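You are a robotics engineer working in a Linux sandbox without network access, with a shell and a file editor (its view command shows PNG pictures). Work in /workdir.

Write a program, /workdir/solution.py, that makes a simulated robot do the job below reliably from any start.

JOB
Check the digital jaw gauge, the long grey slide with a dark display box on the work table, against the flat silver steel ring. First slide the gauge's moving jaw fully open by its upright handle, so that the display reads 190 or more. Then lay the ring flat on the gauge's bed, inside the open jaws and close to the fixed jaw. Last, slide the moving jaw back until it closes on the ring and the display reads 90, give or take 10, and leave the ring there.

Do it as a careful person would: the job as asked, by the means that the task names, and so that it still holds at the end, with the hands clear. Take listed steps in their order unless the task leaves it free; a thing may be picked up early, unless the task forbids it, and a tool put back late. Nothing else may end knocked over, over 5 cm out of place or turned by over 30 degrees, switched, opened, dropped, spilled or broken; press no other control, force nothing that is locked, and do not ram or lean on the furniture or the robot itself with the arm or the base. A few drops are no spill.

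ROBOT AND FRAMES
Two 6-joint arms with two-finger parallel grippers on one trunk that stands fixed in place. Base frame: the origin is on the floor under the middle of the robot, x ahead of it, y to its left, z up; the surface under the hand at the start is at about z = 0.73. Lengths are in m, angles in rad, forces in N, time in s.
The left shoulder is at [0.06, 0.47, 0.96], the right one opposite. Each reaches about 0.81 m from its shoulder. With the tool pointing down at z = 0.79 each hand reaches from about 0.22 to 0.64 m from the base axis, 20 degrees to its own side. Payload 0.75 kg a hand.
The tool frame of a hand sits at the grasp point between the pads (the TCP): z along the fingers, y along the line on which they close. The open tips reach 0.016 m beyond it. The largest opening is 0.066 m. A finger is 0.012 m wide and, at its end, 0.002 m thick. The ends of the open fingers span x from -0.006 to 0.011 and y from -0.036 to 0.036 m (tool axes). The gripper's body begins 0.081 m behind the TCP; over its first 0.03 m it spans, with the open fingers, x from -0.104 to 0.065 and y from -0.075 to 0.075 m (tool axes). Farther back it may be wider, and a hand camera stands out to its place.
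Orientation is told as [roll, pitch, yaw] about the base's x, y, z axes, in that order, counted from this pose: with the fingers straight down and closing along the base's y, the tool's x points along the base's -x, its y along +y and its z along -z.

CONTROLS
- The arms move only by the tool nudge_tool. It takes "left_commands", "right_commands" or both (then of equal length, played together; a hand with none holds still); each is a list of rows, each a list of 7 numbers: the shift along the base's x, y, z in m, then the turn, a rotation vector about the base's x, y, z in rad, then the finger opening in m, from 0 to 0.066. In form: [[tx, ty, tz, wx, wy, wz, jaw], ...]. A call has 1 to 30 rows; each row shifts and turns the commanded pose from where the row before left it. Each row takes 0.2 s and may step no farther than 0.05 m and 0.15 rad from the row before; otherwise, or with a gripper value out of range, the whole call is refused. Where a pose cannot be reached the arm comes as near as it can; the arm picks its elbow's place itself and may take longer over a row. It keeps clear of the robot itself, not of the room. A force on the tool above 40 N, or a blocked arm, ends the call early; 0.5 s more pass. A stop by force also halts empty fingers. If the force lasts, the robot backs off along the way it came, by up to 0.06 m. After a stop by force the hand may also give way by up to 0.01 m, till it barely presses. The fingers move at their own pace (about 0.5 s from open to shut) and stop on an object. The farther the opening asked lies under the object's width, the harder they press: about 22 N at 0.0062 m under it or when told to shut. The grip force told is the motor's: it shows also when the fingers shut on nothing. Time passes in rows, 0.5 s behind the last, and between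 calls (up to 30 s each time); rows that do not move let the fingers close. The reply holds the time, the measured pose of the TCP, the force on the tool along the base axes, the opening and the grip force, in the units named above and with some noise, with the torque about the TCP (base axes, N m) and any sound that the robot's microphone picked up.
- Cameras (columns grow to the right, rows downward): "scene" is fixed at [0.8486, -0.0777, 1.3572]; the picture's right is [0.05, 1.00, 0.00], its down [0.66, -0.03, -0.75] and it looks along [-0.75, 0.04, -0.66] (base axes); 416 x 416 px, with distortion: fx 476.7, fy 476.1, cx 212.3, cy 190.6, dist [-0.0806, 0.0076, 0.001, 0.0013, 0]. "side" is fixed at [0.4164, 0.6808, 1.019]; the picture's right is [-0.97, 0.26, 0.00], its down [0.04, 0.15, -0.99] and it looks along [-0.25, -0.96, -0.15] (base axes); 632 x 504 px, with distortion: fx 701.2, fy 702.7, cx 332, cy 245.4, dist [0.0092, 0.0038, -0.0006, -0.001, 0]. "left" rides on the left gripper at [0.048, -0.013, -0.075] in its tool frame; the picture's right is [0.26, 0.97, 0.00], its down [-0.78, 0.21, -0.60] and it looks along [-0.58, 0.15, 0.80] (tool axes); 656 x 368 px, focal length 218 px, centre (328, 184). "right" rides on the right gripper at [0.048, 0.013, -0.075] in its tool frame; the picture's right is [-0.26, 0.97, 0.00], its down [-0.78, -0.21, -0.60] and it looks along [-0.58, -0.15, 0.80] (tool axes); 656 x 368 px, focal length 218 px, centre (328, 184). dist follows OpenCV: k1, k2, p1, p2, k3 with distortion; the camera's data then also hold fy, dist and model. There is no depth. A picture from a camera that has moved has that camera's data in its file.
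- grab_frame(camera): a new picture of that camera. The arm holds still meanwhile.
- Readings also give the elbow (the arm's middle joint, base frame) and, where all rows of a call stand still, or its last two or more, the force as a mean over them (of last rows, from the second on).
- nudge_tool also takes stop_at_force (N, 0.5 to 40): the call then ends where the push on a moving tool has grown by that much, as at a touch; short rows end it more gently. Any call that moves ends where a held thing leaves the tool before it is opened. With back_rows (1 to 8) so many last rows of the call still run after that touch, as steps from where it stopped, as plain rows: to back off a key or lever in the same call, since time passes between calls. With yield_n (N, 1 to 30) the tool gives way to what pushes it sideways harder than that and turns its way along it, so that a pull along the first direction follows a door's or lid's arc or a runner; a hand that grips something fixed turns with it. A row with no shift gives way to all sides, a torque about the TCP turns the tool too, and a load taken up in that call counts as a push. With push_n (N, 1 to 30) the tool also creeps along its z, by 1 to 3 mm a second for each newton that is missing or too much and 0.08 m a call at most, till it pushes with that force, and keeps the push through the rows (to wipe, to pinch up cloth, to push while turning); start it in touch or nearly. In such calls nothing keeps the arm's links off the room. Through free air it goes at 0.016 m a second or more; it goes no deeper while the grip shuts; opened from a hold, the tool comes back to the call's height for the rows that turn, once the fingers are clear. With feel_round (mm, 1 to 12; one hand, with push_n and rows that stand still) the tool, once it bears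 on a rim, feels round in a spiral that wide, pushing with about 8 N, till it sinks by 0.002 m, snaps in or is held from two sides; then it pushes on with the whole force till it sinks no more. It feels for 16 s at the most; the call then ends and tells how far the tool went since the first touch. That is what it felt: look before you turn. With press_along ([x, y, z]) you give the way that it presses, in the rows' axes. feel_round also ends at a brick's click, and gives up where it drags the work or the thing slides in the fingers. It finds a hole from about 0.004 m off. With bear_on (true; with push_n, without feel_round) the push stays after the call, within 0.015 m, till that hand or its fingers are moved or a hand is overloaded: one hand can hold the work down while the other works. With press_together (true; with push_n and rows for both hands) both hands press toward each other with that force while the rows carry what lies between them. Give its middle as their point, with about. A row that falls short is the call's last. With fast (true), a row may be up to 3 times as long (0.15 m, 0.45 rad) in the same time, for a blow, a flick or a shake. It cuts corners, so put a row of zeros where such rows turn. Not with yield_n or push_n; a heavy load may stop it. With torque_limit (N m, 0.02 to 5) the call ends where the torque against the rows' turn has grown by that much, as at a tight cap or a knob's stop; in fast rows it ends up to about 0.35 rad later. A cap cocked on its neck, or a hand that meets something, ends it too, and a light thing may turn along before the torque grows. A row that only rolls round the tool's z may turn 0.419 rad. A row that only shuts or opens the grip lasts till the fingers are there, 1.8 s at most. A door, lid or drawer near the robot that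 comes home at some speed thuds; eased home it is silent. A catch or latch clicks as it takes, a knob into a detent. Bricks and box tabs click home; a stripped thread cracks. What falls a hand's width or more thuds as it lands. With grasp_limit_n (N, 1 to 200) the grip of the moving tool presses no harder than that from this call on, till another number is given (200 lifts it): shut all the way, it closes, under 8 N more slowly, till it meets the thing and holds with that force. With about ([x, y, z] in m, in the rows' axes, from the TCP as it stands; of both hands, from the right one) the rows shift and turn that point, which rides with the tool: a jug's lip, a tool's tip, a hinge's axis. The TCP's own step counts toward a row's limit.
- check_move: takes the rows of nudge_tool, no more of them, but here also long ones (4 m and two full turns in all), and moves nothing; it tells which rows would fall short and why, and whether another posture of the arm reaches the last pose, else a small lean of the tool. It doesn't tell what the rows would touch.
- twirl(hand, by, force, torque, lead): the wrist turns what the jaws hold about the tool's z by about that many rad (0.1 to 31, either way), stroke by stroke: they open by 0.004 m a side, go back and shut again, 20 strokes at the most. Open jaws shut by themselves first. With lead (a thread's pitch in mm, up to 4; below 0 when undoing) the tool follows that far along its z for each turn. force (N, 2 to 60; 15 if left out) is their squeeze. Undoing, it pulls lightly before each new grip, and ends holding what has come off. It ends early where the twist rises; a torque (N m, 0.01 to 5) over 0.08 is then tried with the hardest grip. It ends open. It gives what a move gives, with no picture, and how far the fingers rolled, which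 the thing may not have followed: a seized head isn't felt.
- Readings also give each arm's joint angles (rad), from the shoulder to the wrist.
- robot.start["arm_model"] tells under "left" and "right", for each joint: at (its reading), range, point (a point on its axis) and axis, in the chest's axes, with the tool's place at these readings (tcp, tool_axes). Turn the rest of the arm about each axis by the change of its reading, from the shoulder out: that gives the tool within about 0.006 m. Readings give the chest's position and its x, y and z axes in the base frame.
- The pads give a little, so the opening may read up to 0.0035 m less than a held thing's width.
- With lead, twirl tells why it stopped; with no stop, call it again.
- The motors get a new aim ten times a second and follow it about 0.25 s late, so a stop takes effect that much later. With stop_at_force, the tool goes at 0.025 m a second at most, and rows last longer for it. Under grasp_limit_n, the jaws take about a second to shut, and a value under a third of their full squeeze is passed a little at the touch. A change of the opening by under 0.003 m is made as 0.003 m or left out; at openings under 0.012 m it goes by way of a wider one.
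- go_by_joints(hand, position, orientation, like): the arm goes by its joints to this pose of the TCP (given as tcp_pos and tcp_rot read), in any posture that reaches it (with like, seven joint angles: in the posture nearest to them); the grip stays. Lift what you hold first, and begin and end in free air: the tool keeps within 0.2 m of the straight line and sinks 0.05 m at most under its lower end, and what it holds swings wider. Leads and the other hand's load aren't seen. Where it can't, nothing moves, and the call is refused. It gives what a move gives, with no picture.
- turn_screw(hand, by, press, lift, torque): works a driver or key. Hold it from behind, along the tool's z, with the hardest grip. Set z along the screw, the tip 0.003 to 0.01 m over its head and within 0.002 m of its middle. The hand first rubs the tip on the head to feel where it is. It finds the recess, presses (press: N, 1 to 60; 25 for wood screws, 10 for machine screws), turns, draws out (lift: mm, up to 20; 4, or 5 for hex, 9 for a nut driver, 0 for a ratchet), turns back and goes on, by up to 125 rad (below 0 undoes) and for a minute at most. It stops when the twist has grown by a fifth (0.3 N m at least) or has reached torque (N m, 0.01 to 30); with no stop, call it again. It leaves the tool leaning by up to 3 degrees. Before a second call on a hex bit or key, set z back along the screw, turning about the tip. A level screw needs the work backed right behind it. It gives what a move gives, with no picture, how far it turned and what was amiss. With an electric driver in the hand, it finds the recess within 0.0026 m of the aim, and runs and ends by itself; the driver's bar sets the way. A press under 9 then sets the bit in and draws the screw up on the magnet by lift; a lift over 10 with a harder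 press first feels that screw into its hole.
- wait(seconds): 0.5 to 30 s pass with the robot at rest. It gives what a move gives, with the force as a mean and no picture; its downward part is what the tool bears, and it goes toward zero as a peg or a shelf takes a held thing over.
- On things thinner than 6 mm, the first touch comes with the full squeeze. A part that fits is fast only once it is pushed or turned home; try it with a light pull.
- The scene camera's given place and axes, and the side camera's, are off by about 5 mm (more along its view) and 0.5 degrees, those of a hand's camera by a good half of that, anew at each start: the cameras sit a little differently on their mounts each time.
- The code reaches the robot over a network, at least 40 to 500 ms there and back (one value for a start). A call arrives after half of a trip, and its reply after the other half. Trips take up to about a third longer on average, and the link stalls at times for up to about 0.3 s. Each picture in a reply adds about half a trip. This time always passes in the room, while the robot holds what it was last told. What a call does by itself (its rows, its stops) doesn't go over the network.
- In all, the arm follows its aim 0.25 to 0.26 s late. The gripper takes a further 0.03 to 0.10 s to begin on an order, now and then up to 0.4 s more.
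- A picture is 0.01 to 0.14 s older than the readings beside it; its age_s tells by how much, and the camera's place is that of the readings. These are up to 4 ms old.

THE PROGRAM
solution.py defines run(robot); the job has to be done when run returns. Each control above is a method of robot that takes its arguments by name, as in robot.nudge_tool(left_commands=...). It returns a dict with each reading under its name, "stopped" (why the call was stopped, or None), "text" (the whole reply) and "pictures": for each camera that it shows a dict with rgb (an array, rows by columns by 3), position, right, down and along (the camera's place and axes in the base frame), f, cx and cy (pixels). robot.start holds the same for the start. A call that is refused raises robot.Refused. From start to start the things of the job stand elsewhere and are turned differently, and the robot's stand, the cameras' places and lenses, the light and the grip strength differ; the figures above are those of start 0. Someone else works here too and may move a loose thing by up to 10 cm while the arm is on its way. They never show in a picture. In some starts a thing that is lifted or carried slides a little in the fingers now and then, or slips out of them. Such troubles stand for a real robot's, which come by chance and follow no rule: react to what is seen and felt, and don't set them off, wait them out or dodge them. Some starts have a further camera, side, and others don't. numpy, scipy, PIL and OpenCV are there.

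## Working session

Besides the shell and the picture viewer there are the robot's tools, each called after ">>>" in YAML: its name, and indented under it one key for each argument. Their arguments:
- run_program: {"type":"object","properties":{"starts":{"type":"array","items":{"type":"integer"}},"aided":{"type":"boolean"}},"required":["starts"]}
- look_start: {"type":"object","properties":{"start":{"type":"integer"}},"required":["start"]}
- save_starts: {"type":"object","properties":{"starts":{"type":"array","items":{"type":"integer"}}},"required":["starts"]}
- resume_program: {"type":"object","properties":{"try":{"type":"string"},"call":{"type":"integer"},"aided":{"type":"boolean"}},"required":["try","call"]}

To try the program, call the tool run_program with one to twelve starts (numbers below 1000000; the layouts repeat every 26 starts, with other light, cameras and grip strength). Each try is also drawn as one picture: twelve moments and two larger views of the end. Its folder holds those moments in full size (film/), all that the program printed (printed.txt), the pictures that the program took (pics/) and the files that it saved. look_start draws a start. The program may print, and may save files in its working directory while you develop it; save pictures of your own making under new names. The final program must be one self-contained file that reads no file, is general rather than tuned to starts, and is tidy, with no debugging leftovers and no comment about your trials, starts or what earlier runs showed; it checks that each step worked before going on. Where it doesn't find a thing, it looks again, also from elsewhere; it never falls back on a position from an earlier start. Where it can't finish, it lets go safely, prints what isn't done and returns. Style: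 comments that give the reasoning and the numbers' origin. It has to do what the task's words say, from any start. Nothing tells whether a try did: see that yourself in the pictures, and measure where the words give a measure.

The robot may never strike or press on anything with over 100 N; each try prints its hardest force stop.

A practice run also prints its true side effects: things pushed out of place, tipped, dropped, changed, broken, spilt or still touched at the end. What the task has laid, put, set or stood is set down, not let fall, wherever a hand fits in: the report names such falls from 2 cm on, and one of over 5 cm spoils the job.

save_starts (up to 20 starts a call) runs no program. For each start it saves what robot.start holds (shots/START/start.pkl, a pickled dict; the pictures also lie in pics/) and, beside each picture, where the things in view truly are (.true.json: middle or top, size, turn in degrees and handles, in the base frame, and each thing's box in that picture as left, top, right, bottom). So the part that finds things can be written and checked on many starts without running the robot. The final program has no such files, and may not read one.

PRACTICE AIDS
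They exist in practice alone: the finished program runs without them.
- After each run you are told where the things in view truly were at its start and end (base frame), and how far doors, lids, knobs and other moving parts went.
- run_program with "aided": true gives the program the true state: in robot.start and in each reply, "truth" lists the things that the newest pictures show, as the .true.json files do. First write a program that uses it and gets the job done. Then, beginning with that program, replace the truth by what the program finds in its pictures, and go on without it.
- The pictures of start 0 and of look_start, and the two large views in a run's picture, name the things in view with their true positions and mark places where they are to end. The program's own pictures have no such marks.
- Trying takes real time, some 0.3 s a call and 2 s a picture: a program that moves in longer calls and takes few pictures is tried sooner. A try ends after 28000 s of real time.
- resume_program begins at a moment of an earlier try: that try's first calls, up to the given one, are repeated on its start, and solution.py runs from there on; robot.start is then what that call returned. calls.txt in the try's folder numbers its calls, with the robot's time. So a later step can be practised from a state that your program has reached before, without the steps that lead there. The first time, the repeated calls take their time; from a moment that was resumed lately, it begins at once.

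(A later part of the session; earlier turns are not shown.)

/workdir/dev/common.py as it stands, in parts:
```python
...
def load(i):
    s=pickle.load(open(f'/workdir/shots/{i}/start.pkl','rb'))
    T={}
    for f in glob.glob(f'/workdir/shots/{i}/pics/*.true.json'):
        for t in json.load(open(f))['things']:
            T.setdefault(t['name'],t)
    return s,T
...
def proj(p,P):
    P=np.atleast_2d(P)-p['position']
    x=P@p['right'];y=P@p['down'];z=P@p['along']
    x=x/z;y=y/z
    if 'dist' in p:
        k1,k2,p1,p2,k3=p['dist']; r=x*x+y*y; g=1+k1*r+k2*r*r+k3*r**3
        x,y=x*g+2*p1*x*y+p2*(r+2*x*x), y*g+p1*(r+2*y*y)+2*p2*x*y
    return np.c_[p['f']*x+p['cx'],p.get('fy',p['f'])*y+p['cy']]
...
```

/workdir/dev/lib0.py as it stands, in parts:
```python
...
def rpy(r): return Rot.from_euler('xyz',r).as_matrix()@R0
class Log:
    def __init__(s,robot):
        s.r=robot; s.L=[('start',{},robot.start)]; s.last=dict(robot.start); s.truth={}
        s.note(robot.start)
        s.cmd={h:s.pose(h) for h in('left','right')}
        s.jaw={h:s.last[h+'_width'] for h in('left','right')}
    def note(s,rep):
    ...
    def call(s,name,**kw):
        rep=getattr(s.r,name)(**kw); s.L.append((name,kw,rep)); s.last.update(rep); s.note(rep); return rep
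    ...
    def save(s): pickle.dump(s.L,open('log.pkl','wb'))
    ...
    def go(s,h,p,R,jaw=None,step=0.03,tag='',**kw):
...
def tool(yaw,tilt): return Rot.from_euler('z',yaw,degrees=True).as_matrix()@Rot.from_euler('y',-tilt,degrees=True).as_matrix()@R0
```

View /workdir/dev/a.png

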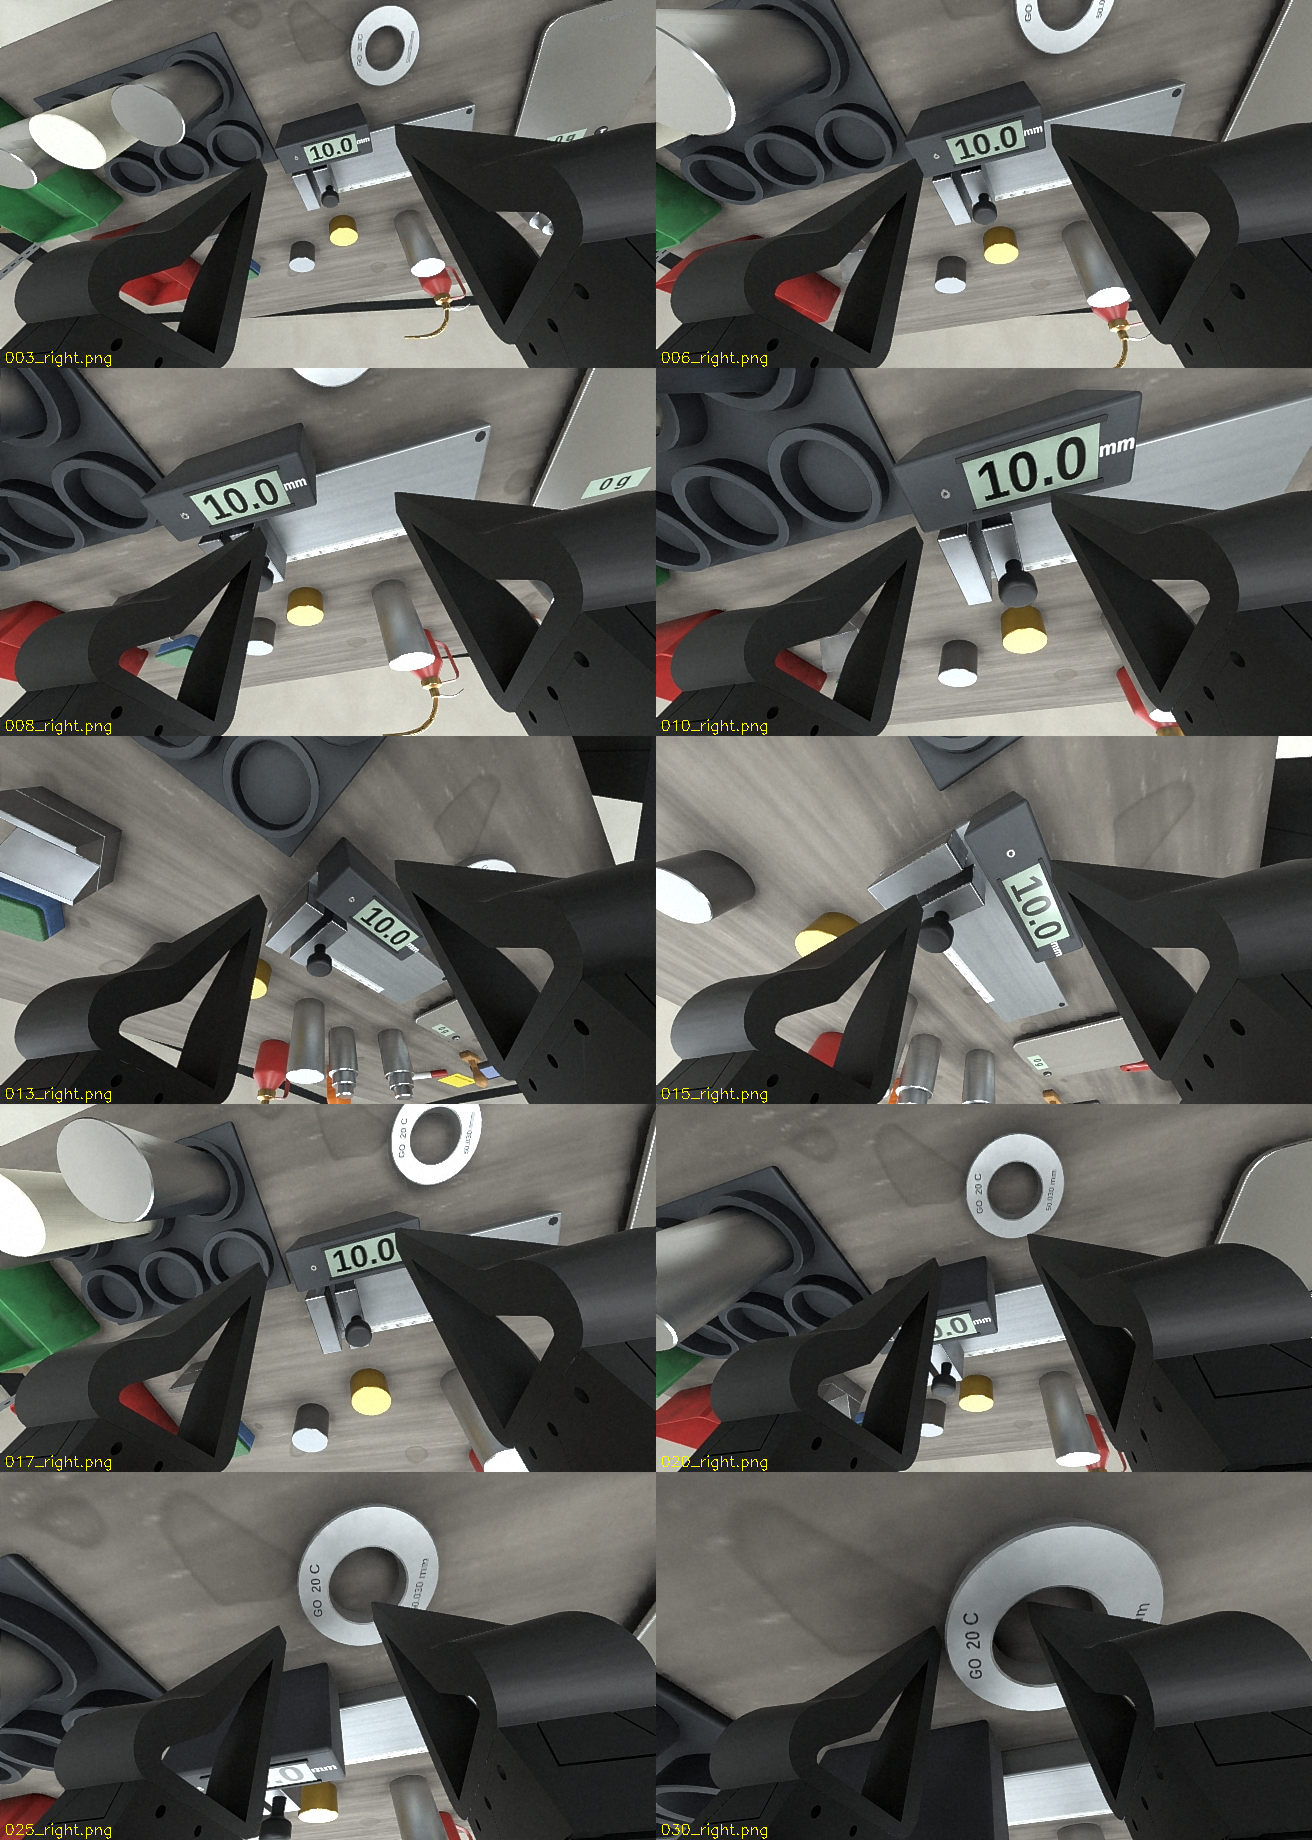

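View /workdir/dev/b.png

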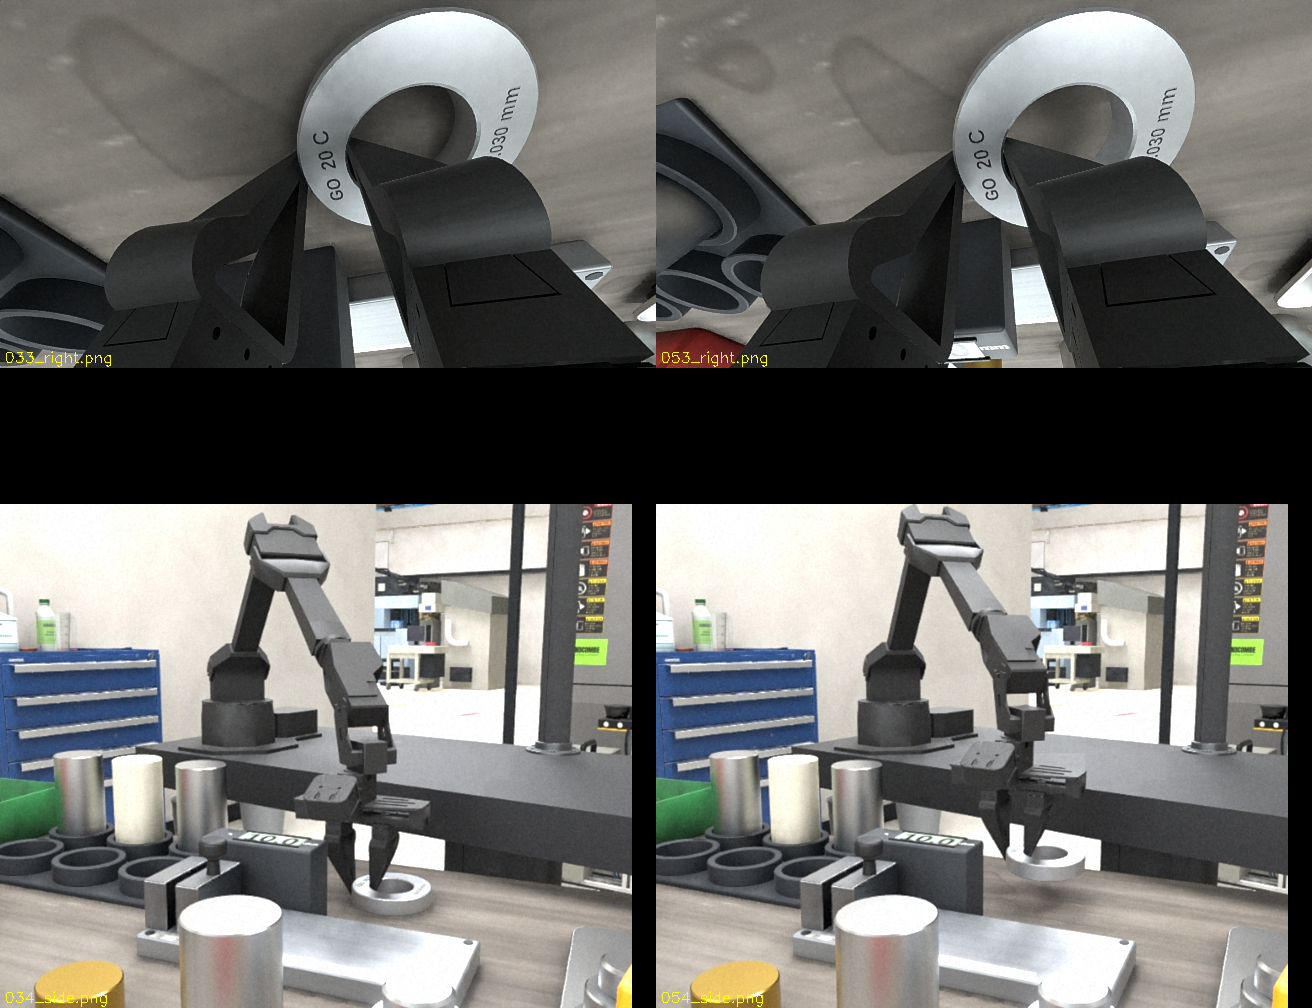

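```bash
cd /workdir; cat > dev/t3.py <<'E'
import sys; sys.path.insert(0,'/workdir/dev')
from common import *
from lib0 import *
np.set_printoptions(linewidth=200,suppress=True,precision=3)
def fk(m,q):
    R=np.eye(3);t=np.zeros(3);J=[]
    for j in (0,1,3,4,5,6):
        a=R@np.array(m['axis'][j]);a/=np.linalg.norm(a);pt=R@np.array(m['point'][j])+t
        J.append((a,pt))
        D=Rot.from_rotvec(a*(q[j]-m['at'][j])).as_matrix()
        R=D@R;t=D@(t-pt)+pt
    p=R@np.array(m['tcp'])+t; T=R@np.array(m['tool_axes']).T
    return p+[0,0,0.96],T,np.array([np.r_[np.cross(a,p-pt),a] for a,pt in J]).T
def ik(m,p,R,q):
    q=np.array(q,float)
    for _ in range(30):
        a,A,J=fk(m,q); e=np.r_[p-a,Rot.from_matrix(R@A.T).as_rotvec()]
        q[[0,1,3,4,5,6]]+=np.linalg.solve(J.T@J+1e-6*np.eye(6),J.T@e)
    return q
for run in ('003_start0','004_start12'):
    L=pickle.load(open(f'runs/{run}/log.pkl','rb'))
    s=L[0][2];m=s['arm_model']['right']
    c,C=np.array(s['right_tcp_pos']),rpy(s['right_tcp_rot']);qp=ik(m,c,C,s['right_joint angles'])
    for n,kw,rep in L[1:]:
        if 'right_commands' in kw and n=='nudge_tool':
            for r in kw['right_commands']: c=c+r[:3];C=Rot.from_rotvec(r[3:6]).as_matrix()@C
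            q=np.array(rep['right_joint angles']); p,R,J=fk(m,q)
            q2=ik(m,np.array(rep['right_tcp_pos']),rpy(rep['right_tcp_rot']),q)
            qc=ik(m,c,C,q)
            tau=J.T@np.r_[rep['right_wrist_force'],rep['right_ft_torque']]
            I=[0,1,3,4,5,6]
            print(rep['time_s'],'fkerr',np.round((p-rep['right_tcp_pos'])*1000,1),'dq',np.round((q2-qp)[I]*1000).astype(int),'lag',np.round((qc-q2)[I]*1000).astype(int),'tau',np.round(tau,2))
            qp=q2
            if rep['stopped']: c,C=np.array(rep['right_tcp_pos']),rpy(rep['right_tcp_rot'])
E
python3 dev/t3.py
```

```text
4.4 fkerr [-0.1 -0.1 -0.1] dq [ 262  -69  112 -324 -559  -18] lag [  5 -29  12 -18  -9  15] tau [ 0.48  0.37 -4.44 -0.27 -2.9   0.05]
5.9 fkerr [-0.4  0.5 -0.2] dq [  34   13  321 -239 -329  312] lag [  4  18   1 -10  -1  10] tau [ 0.03 -3.06 -2.75 -0.24 -0.48  0.09]
7.1 fkerr [-0.2  0.1 -0.3] dq [-27 145 -49 -66 -84  52] lag [ -2  20 -19  -7   4   7] tau [-0.47 -0.22  3.56  0.38  2.04  0.07]
8.0 fkerr [-0.2  0.1  0. ] dq [ 1  5 -7 -3  4  5] lag [ -4  15 -12  -4   0   2] tau [-0.79 -0.97  3.04  0.27  2.    0.07]
9.5 fkerr [-0.2  0.1 -0.2] dq [-32 144 -78 -66 -69  49] lag [  0  22 -31   7  12  -6] tau [-0.34 -1.05  2.88  0.33  1.78  0.1 ]
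11.4 fkerr [0.1 0.5 0.4] dq [ 0  2 -5 11 -1 -9] lag [  0  20 -26  -3  14   3] tau [-0.05 -0.24  3.77  0.33  1.36 -0.03]
12.7 fkerr [-0.  -0.3 -0.3] dq [ 36  31 -60  24  43   1] lag [  1  19 -24 -14  10  13] tau [-0.37 -0.32  5.25  0.43  2.24 -0.06]
14.2 fkerr [-0.1 -0.   0.6] dq [ 52  51 -98  26  63   8] lag [  0  17 -21 -16   8  14] tau [ 0.25 -0.66  5.07  0.54  2.46 -0.02]
16.0 fkerr [0.2 0.3 0.4] dq [  77   93 -179   33  108   13] lag [ -1  20 -28  -2  10  -3] tau [-0.39 -0.92  4.53  0.44  2.76 -0.01]
17.7 fkerr [ 1.  -0.3  0.2] dq [  68  120 -235   50  129  -19] lag [ -3  19 -26  -2   8  -8] tau [-0.69 -0.39  5.1   0.55  3.67  0.08]
19.3 fkerr [-0.5  0.2 -0.1] dq [  36   92 -179   34   84  -29] lag [ -3  18 -25  -5  17  -5] tau [-0.15 -1.13  4.25  0.49  3.7   0.06]
20.5 fkerr [-0.3  0.2  0.8] dq [ 11  35 -69  10  37  -8] lag [ -3  18 -26  -3  14  -8] tau [-0.38 -0.07  4.99  0.62  3.99  0.04]
21.6 fkerr [0.  0.1 0.6] dq [  5  22 -47   1  48  -5] lag [  3  34 -56   8   5 -16] tau [ 2.01 -5.84 -6.31 -0.52 -3.14  0.08]
22.7 fkerr [0.1 0.1 0. ] dq [-11 -36  74  -6 -52   5] lag [ 0  0 -3 -5 16  6] tau [ 2.41 -3.28 -6.77 -0.36 -4.47  0.11]
23.7 fkerr [0.1 0.1 0.7] dq [-2 -1  7  3 -2  0] lag [  2   2 -10  -8  18   7] tau [ 2.15 -0.71 -3.05 -0.08 -2.44 -0.05]
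25.1 fkerr [-0.   0.2  0.4] dq [  55 -208  196  -13   49   46] lag [  3 -18  -2  -7  16   6] tau [ 0.76  0.72 -4.59 -0.35 -4.05  0.07]
3.6 fkerr [ 0.2 -0.1 -0.3] dq [  50  170 -138    2  -42 -170] lag [  8  14 -14  -3   0   1] tau [-0.13  1.48  4.9  -0.08  3.05  0.04]
5.1 fkerr [-0.4 -0.   0.2] dq [ -76  162    8    0 -175  -84] lag [ 1 11 -8 -3  1  2] tau [ 0.18 -1.55 -0.49  0.04  0.59  0.03]
6.4 fkerr [-0.2 -0.2  0.4] dq [  70  228 -313  -53   27   82] lag [  6  12 -25  -7  10   5] tau [-0.49  2.36  5.92  0.02  4.16  0.  ]
7.9 fkerr [-0.   0.2  0.2] dq [-182  -47  219   53  -76 -193] lag [  0 -31 -16  -3  14  -1] tau [-0.35 -0.63 -5.72 -0.18 -4.25  0.01]
10.3 fkerr [-0.1  0.3 -0. ] dq [ -106  -267   291    18   -23 -1100] lag [  5 -33  10 -21 -10   4] tau [ 0.11  0.   -4.61  0.21 -3.63  0.04]
11.6 fkerr [ 0.1 -0.5  0.5] dq [  79  257 -344  -63  127 -250] lag [ 11   1   0 -25 -17   5] tau [-0.69  2.15  5.51 -0.03  3.46  0.05]
14.7 fkerr [ 0.1 -0.2 -0.5] dq [  25   15 -186  176  347 1355] lag [  5 -16 -27  -2  19   5] tau [-0.24  2.01  1.05 -0.31 -0.44  0.01]
16.4 fkerr [ 0.1 -0.2  0.2] dq [ 274 -103  334 -128 -452  261] lag [  5 -27 -10  -5   8  10] tau [-0.11 -0.11 -5.32  0.   -4.02 -0.01]
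18.0 fkerr [0.2 0.1 0.1] dq [   2   86   95    0 -222    4] lag [ 3 12 -5 -5  4  6] tau [-0.27 -3.06 -2.35  0.05 -0.32  0.06]
18.7 fkerr [0.4 0.1 0.2] dq [ 1 10  0 -8 -2  7] lag [  5  14 -10  -1  11   4] tau [-0.41 -3.06 -2.29 -0.08 -0.24 -0.  ]
19.6 fkerr [-0.4  0.   0.1] dq [ 5  1  2 -1  1  5] lag [  2  15 -17   3  16  -3] tau [-0.39 -2.36 -1.71 -0.15 -0.19 -0.05]
21.6 fkerr [-0.   0.1 -0.3] dq [   1  105   23    0 -129    1] lag [  1  25 -31   3  19  -4] tau [-0.28 -2.23 -0.94 -0.15  0.34 -0.07]
22.3 fkerr [ 0.1 -0.1  0.7] dq [ -2  11 -13  10  10  -8] lag [  0  24 -35  -3  16  -4] tau [ 0.34 -0.47  4.9   0.03  3.56  0.02]
23.5 fkerr [0.2 0.1 0.3] dq [-4  1 -3 -5  5 -5] lag [  4  22 -32   3  11   1] tau [-0.16 -0.63  4.53 -0.14  3.56  0.03]
25.1 fkerr [-0.7 -0.3 -0.4] dq [ 1  1 -2  0 15  0] lag [  3  -3 -29   3  19   1] tau [-0.19  3.3   3.85 -0.21  1.4  -0.03]
26.7 fkerr [-0.4  0.5 -0.2] dq [ 3 -1  1 -1 18  6] lag [  0 -26 -30   4  25  -5] tau [-0.19  3.3  -0.76 -0.2  -2.06 -0.05]
28.3 fkerr [-0.4  0.4 -0.1] dq [-1 -3 -1  2 31 -2] lag [  0 -46 -31   2  18  -3] tau [-0.44  6.81  1.51 -0.25 -1.56  0.03]
29.8 fkerr [-0.1  0.2  0. ] dq [  0 -22  -4   0  27  -2] lag [  0 -46 -31   2  17  -1] tau [ 0.17  7.31  3.29 -0.03 -0.49  0.01]
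31.4 fkerr [-0.   0.4  0. ] dq [  0 -23  -2   0  25   0] lag [  0 -45 -35   2  19  -1] tau [ 0.4   7.81  3.25  0.1  -0.76  0.05]
33.0 fkerr [-0.3 -0.1 -0.3] dq [  0 -18  -8   0  26   0] lag [  0 -47 -33   2  20  -1] tau [-0.36  6.68  2.42 -0.28 -1.01  0.01]
40.6 fkerr [0.4 0.1 0.1] dq [  46   98 -278   -1  135   47] lag [  2   7 -44   3  22   1] tau [-0.    5.64  8.6  -0.16  4.76 -0.04]
42.3 fkerr [-0.1 -0.3 -0.3] dq [ -43  -97  261    1 -123  -43] lag [ -3 -47 -17   2   8  -4] tau [ 0.09  3.27 -4.44 -0.05 -4.33  0.06]
43.9 fkerr [-0.1 -0.1 -0.1] dq [ -1  -3  10   0 -27  -1] lag [ -2 -24 -20   2   8  -3] tau [ 0.17  2.35 -2.28 -0.06 -2.3   0.02]
45.5 fkerr [0.  0.4 0.2] dq [  0  -1  10   0 -29  -1] lag [ -2  -2 -24   2  10  -2] tau [ 0.43  0.61 -1.39  0.06 -0.91  0.02]
47.1 fkerr [0.1 0.  0. ] dq [  0  11   7   0 -28   1] lag [ -2   9 -27   2  12  -3] tau [-0.   -0.54 -0.95 -0.11 -0.15  0.01]
48.6 fkerr [-0.6  0.9  0.6] dq [ -1  30   0   0 -23  -3] lag [ -1   2 -26   2  10  -1] tau [ 0.41  2.49  3.73 -0.01  2.16 -0.  ]
50.2 fkerr [-0.1  0.3  0.6] dq [  0  19   1   0 -27   0] lag [  0   7 -26   3  13   0] tau [-0.03  0.37  0.55 -0.13  0.62  0.  ]
51.8 fkerr [-0.1  0.1 -0.1] dq [  0  12   0   0 -17   0] lag [ -1  20 -28   3   7  -1] tau [ 0.1  -2.62  0.98 -0.03  2.11  0.02]
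53.4 fkerr [0.  0.  0.3] dq [ 0  2 -4  0 -7  0] lag [ -1  43 -27   3  -9  -1] tau [-0.5  -6.79  3.   -0.2   5.26  0.02]
55.4 fkerr [ 0.1 -0.2 -0.1] dq [ 2 -2  3  2 -8  1] lag [ -3  45 -30   1  -1  -2] tau [ 0.58 -0.94 -1.46  0.22 -0.64  0.02]
57.8 fkerr [ 0.3 -0.1  0.4] dq [ -2 -82  -8  -1 137  -4] lag [ -1 -26 -33   1  27   2] tau [ 0.01  3.62  1.75 -0.01 -0.35 -0.  ]
```

```bash
cd /workdir; cat > dev/t4.py <<'E'
import sys; sys.path.insert(0,'/workdir/dev')
from common import *
from lib0 import rpy
np.set_printoptions(linewidth=200,suppress=True,precision=4)
out=[]
for i,h in ((0,'right'),(5,'right'),(0,'left'),(1,'left')):
    s,T=load(i); p=s['pictures'][h]; R=rpy(s[h+'_tcp_rot']); t=np.array(s[h+'_tcp_pos'])
    print(h,R.T@(p['position']-t),R.T@p['right'],R.T@p['down'],R.T@p['along'],p['f'])
    im=(255*(p['rgb']/255.)**0.55).astype(np.uint8)
    k=3; x0,y0=200,100
    im=cv2.resize(im[y0:y0+180,x0:x0+260],None,fx=k,fy=k,interpolation=cv2.INTER_CUBIC)
    for x in(-.006,.006):
        for y in (-.035,-.033,.033,.035):
            q=proj(p,t+R@[x,y,0.016])[0]; cv2.circle(im,tuple(((q-[x0,y0]+.5)*k).astype(int)),2,(255,0,0),-1)
    out.append(im)
cv2.imwrite('dev/a.png',np.vstack([np.hstack(out[:2]),np.hstack(out[2:])])[...,::-1])
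E
python3 dev/t4.py
```

```text
right [ 0.0483  0.0128 -0.074 ] [-0.2569  0.9665  0.0002] [-0.7765 -0.2062 -0.5954] [-0.5755 -0.1531  0.8034] 217.7
right [ 0.0486  0.0127 -0.0738] [-0.2553  0.9669 -0.0014] [-0.7747 -0.2055 -0.598 ] [-0.5785 -0.1515  0.8015] 217.7
left [ 0.0482 -0.0132 -0.0749] [ 0.2547  0.9671 -0.0002] [-0.7765  0.2044 -0.5962] [-0.5764  0.152   0.8029] 217.7
left [ 0.0481 -0.0124 -0.0747] [0.2573 0.9664 0.0005] [-0.7754  0.2067 -0.5966] [-0.5766  0.1531  0.8025] 217.7
```

View /workdir/dev/a.png

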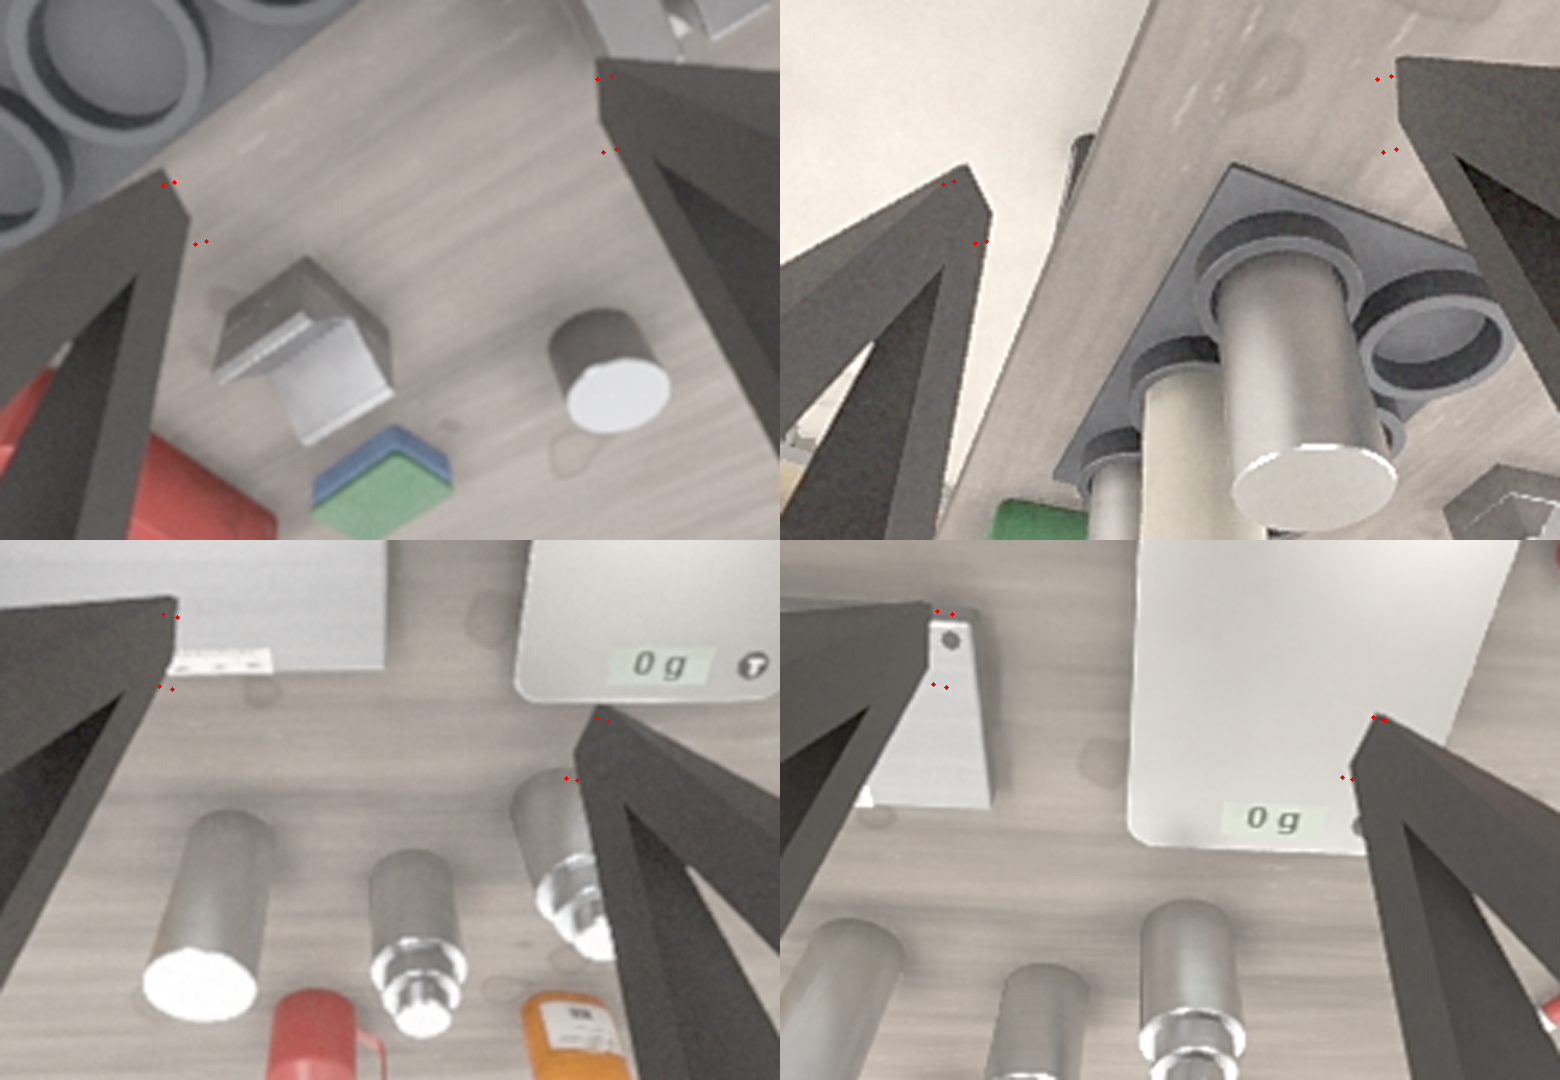

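```bash
cd /workdir; cat dev/lib0.py > solution.py; cat >> solution.py <<'E'
def run(robot):
    L=Log(robot)
    try: work(L)
    finally: L.save()
def work(L):
    for h,s in (('left',1),('right',-1)):
        L.go(h,[0.45,0.35*s,1.15],tool(0,75))
        for w in (0.066,0.055,0.045,0.032,0.020,0.0):
            L.go(h,*L.cmd[h],jaw=w); L.call('wait',seconds=0.5); L.call('grab_frame',camera=h)
        L.go(h,[0.3,0.35*s,1.1],tool(0,0),jaw=0.066)
    h='left'
    for p,R in (([0.33,0.0,1.0],tool(13,0)),([0.36,0.05,0.92],tool(0,0)),([0.40,0.03,0.90],tool(-30,10)),([0.40,-0.05,0.88],tool(-30,20)),([0.42,0.1,0.88],tool(-70,0)),([0.42,0.0,0.84],tool(-77,5)),([0.42,0.12,0.85],tool(-77,-15)),([0.42,0.12,0.95],tool(-120,-15))):
        L.go(h,p,R); L.call('grab_frame',camera=h)
E
```

```text
(no output)
```

>>> run_program:
  starts: [26,6]
  aided: true

```text
start 26: the program ran to its end; ended at 52 s after 56 calls; force stops 0; side effects: none; picture: runs/005_start26/film.png
truly, at the start (base frame, m): sliding gauge jaw middle [0.449, -0.098, 0.782], slid to 0.19 (shut 0.0, open 0.2); ring gauge middle [0.234, 0.041, 0.739], turned -1.0 degrees; jaw gauge bed top [0.441, -0.067, 0.752], turned 103.0 degrees; aluminium blank middle [0.294, -0.268, 0.801], turned 90.0 degrees; nylon blank middle [0.317, -0.363, 0.801], turned 90.0 degrees; blank tray middle [0.364, -0.352, 0.745], turned 103.0 degrees; digital kitchen scale middle [0.325, 0.296, 0.739], turned 103.0 degrees; aluminium blank middle [0.611, 0.086, 0.793], turned 90.0 degrees; stepped pin middle [0.529, 0.303, 0.792], turned 90.0 degrees; brass slug middle [0.616, -0.067, 0.75], turned 90.0 degrees; aluminium blank middle [0.339, -0.459, 0.801], turned 90.0 degrees; digital kitchen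 scale tare button middle [0.396, 0.369, 0.749], slid to -0.0 (shut 0.0, open 0.002); stepped pin middle [0.62, 0.222, 0.792], turned 90.0 degrees; steel v-block middle [0.607, -0.336, 0.758], turned 107.0 degrees; steel slug middle [0.702, -0.17, 0.755], turned 90.0 degrees; chip brush middle [0.128, 0.394, 0.738], turned -177.0 degrees
truly, at the end (base frame, m): sliding gauge jaw middle [0.449, -0.098, 0.782], slid to 0.19 (shut 0.0, open 0.2); ring gauge middle [0.234, 0.041, 0.739], turned -1.0 degrees; jaw gauge bed top [0.441, -0.067, 0.752], turned 103.0 degrees; aluminium blank middle [0.611, 0.086, 0.793], turned 90.0 degrees; stepped pin middle [0.529, 0.303, 0.792], turned 90.0 degrees; stepped pin middle [0.62, 0.222, 0.792], turned 90.0 degrees; digital kitchen scale middle [0.325, 0.296, 0.739], turned 103.0 degrees; digital kitchen scale tare button middle [0.396, 0.369, 0.749], slid to -0.0 (shut 0.0, open 0.002); nylon blank middle [0.317, -0.363, 0.801], turned 90.0 degrees; aluminium blank middle [0.294, -0.268, 0.801], turned 90.0 degrees; brass slug middle [0.616, -0.067, 0.75], turned 90.0 degrees; aluminium blank middle [0.339, -0.459, 0.801], turned 90.0 degrees; blank tray middle [0.364, -0.352, 0.745], turned 103.0 degrees; oil can middle [0.8, 0.15, 0.823], turned 90.0 degrees; steel slug middle [0.702, -0.17, 0.755], turned 90.0 degrees; chip brush middle [0.128, 0.394, 0.738], turned -177.0 degrees
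truly, parts that move: sliding gauge jaw slides from 0 (shut) to 200 (open) mm: 190 at the start, 190 to 190 on the way, 190 at the end; digital kitchen scale tare button slides from 0 (shut) to 2 (open) mm: -0 at the start, -0 to -0 on the way, -0 at the end; small spray bottle trigger turns from 0 (shut) to 20 (open) degrees: -0 at the start, -0 to -0 on the way, -0 at the end
1497] err [ 3.4 -1.2 -0.3] [ 0.3  0.4 -0.8] F [5.5, -5.1, 1.3] T [0.05, 0.02, 0.15] w 0.0 18.9 None []
 t 18.2 left p [0.3    0.3497 1.1059] err [ 0.  -0.3  5.9] [-0.6 -0.5 -0. ] F [-9.9, 4.2, -9.8] T [-0.07, -0.26, 0.0] w 0.0659 0.1 None []
 t 21.0 right p [ 0.4529 -0.3467  1.1492] err [ 2.9  3.3 -0.8] [-0.4  0.9  0.7] F [9.7, 8.9, 3.8] T [-0.06, 0.1, -0.32] w 0.0659 0.1 None []
 t 21.7 right p [ 0.4531 -0.347   1.1496] err [ 3.1  3.  -0.4] [-0.8  0.6  0.8] F [9.3, 8.4, 4.2] T [-0.03, 0.11, -0.39] w 0.0659 0.1 None []
 t 23.8 right p [ 0.4527 -0.3471  1.1487] err [ 2.7  2.9 -1.3] [-0.5  0.8  0.8] F [7.8, 5.5, 1.2] T [0.0, 0.09, -0.21] w 0.055 0.1 None []
 t 25.9 right p [ 0.4529 -0.3477  1.1497] err [ 2.9  2.3 -0.3] [-0.5  0.6  0.8] F [8.3, 6.4, 1.7] T [0.01, 0.05, -0.26] w 0.0449 0.1 None []
 t 28.1 right p [ 0.4527 -0.3477  1.1489] err [ 2.7  2.3 -1.1] [-0.2  0.8  0.6] F [5.3, 1.7, -3.2] T [-0.02, -0.09, 0.14] w 0.032 0.1 None []
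 t 30.2 right p [ 0.4529 -0.3478  1.1502] err [2.9 2.2 0.2] [-0.2  0.4  0.6] F [6.6, 4.8, 2.1] T [0.08, 0.09, -0.09] w 0.0199 0.1 None []
 t 32.6 right p [ 0.4526 -0.3478  1.1503] err [2.6 2.2 0.3] [-0.3  0.4  0.7] F [7.7, 0.7, -0.3] T [0.23, 0.06, 0.31] w 0.0 19.1 None []
 t 36.7 right p [ 0.2986 -0.3508  1.108 ] err [-1.4 -0.8  8. ] [ 0.7 -0.7  0.1] F [-8.3, -3.2, -8.9] T [0.1, -0.37, -0.02] w 0.0655 0.0 None []
 t 39.9 left p [3.3190e-01 7.0000e-04 1.0039e+00] err [1.9 0.7 3.9] [ 0.3 -0.5 -0.3] F [-13.2, 24.3, -10.1] T [-0.21, 0.06, -0.05] w 0.0659 0.1 None []
 t 41.4 left p [0.3626 0.051  0.9085] err [  2.6   1.  -11.5] [1.3 0.9 0.2] F [15.1, -21.3, 0.0] T [0.24, 0.02, 0.02] w 0.0659 0.1 None []
 t 43.0 left p [0.3987 0.03   0.9054] err [-1.3  0.   5.4] [-0.5  0.4  0.1] F [-5.5, 6.1, 1.2] T [0.05, 0.19, 0.04] w 0.0659 0.2 None []
 t 44.3 left p [ 0.3975 -0.0478  0.8788] err [-2.5  2.2 -1.2] [ 0.   1.  -0.6] F [-12.2, 22.9, -0.3] T [0.24, 0.27, 0.05] w 0.0659 0.0 None []
 t 46.6 left p [0.4179 0.103  0.8645] err [ -2.1   3.  -15.5] [0.5 2.4 0.1] F [9.3, -9.9, -4.6] T [-0.14, -0.26, 0.01] w 0.0659 0.1 None []
 t 48.1 left p [0.4198 0.0031 0.8382] err [-0.2  3.1 -1.8] [-0.   1.3  0.1] F [-17.8, 23.9, -0.9] T [-0.13, -0.26, 0.02] w 0.0659 0.1 None []
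 t 49.8 left p [0.4192 0.1202 0.8358] err [ -0.8   0.2 -14.2] [0.3 2.5 0.5] F [18.8, -20.0, -4.4] T [-0.28, -0.2, 0.04] w 0.0659 0.1 None []
 t 52.0 left p [0.4202 0.1205 0.9331] err [  0.2   0.5 -16.9] [1.8 3.3 0.6] F [6.4, -6.0, -4.8] T [-0.33, -0.13, -0.06] w 0.0659 0.0 None []

start 6: the program crashed; ended at 0 s after 1 calls; force stops 0; side effects: none; picture: runs/005_start6/film.png
truly, at the start (base frame, m): sliding gauge jaw middle [0.449, -0.048, 0.782], slid to 0.19 (shut 0.0, open 0.2); ring gauge middle [0.273, 0.02, 0.739], turned 1.0 degrees; jaw gauge bed top [0.441, -0.017, 0.752], turned 103.0 degrees; aluminium blank middle [0.294, -0.218, 0.801], turned 90.0 degrees; nylon blank middle [0.317, -0.313, 0.801], turned 90.0 degrees; blank tray middle [0.364, -0.302, 0.745], turned 103.0 degrees; aluminium blank middle [0.611, 0.136, 0.793], turned 90.0 degrees; aluminium blank middle [0.339, -0.409, 0.801], turned 90.0 degrees; stepped pin middle [0.529, 0.353, 0.792], turned 90.0 degrees; digital kitchen scale middle [0.325, 0.346, 0.739], turned 103.0 degrees; stepped pin middle [0.62, 0.271, 0.792], turned 90.0 degrees; steel v-block middle [0.607, -0.286, 0.758], turned 107.0 degrees; digital kitchen scale tare button middle [0.396, 0.419, 0.749], slid to -0.0 (shut 0.0, open 0.002); brass slug middle [0.616, -0.017, 0.75], turned 90.0 degrees; steel slug middle [0.702, -0.12, 0.755], turned 90.0 degrees
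truly, at the end (base frame, m): sliding gauge jaw middle [0.449, -0.048, 0.782], slid to 0.19 (shut 0.0, open 0.2); ring gauge middle [0.273, 0.02, 0.739], turned 1.0 degrees; jaw gauge bed top [0.441, -0.017, 0.752], turned 103.0 degrees; aluminium blank middle [0.294, -0.218, 0.801], turned 90.0 degrees; nylon blank middle [0.317, -0.313, 0.801], turned 90.0 degrees; blank tray middle [0.364, -0.302, 0.745], turned 103.0 degrees; aluminium blank middle [0.611, 0.136, 0.793], turned 90.0 degrees; aluminium blank middle [0.339, -0.409, 0.801], turned 90.0 degrees; stepped pin middle [0.529, 0.353, 0.792], turned 90.0 degrees; digital kitchen scale middle [0.325, 0.346, 0.739], turned 103.0 degrees; stepped pin middle [0.62, 0.271, 0.792], turned 90.0 degrees; steel v-block middle [0.607, -0.286, 0.758], turned 107.0 degrees; digital kitchen scale tare button middle [0.396, 0.419, 0.749], slid to -0.0 (shut 0.0, open 0.002); brass slug middle [0.616, -0.017, 0.75], turned 90.0 degrees; steel slug middle [0.702, -0.12, 0.755], turned 90.0 degrees
truly, parts that move: sliding gauge jaw slides from 0 (shut) to 200 (open) mm: 190 at the start, 190 to 190 on the way, 190 at the end; digital kitchen scale tare button slides from 0 (shut) to 2 (open) mm: -0 at the start, -0 to -0 on the way, -0 at the end
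Traceback (most recent call last):
  File "solution.py", line 33, in run
    try: work(L)
         ~~~~^^^
  File "solution.py", line 37, in work
    L.go(h,[0.45,0.35*s,1.15],tool(0,75))
    ~~~~^^^^^^^^^^^^^^^^^^^^^^^^^^^^^^^^^
  File "solution.py", line 28, in go
    rep=s.call('nudge_tool',**{h+'_commands':rows[k:k+30]},**kw)
  File "solution.py", line 15, in call
    rep=getattr(s.r,name)(**kw); s.L.append((name,kw,rep)); s.last.update(rep); s.note(rep); return rep
Refused: 0.0661 is not a number from 0 to 0.066
```

```bash
cd /workdir; sed -i "s/s.jaw={h:s.last\[h+'_width'\] for/s.jaw={h:0.066 for/" dev/lib0.py; cat > dev/t5.py <<'E'
import sys; sys.path.insert(0,'/workdir/dev')
from common import *
L=pickle.load(open('runs/005_start26/log.pkl','rb'))
ims=[]
for n,kw,rep in L[1:]:
    if 'right_width' in rep: last=rep
    if n=='grab_frame' and kw['camera']=='right':
        im=(255*(rep['pictures']['right']['rgb']/255.)**0.6).astype(np.uint8); cv2.putText(im,str(last['right_width']),(5,20),0,0.6,(255,255,0)); ims.append(im)
cv2.imwrite('dev/a.png',np.vstack([np.hstack(ims[k:k+2]) for k in (0,2,4)])[...,::-1])
E
python3 dev/t5.py
```

```text
(no output)
```

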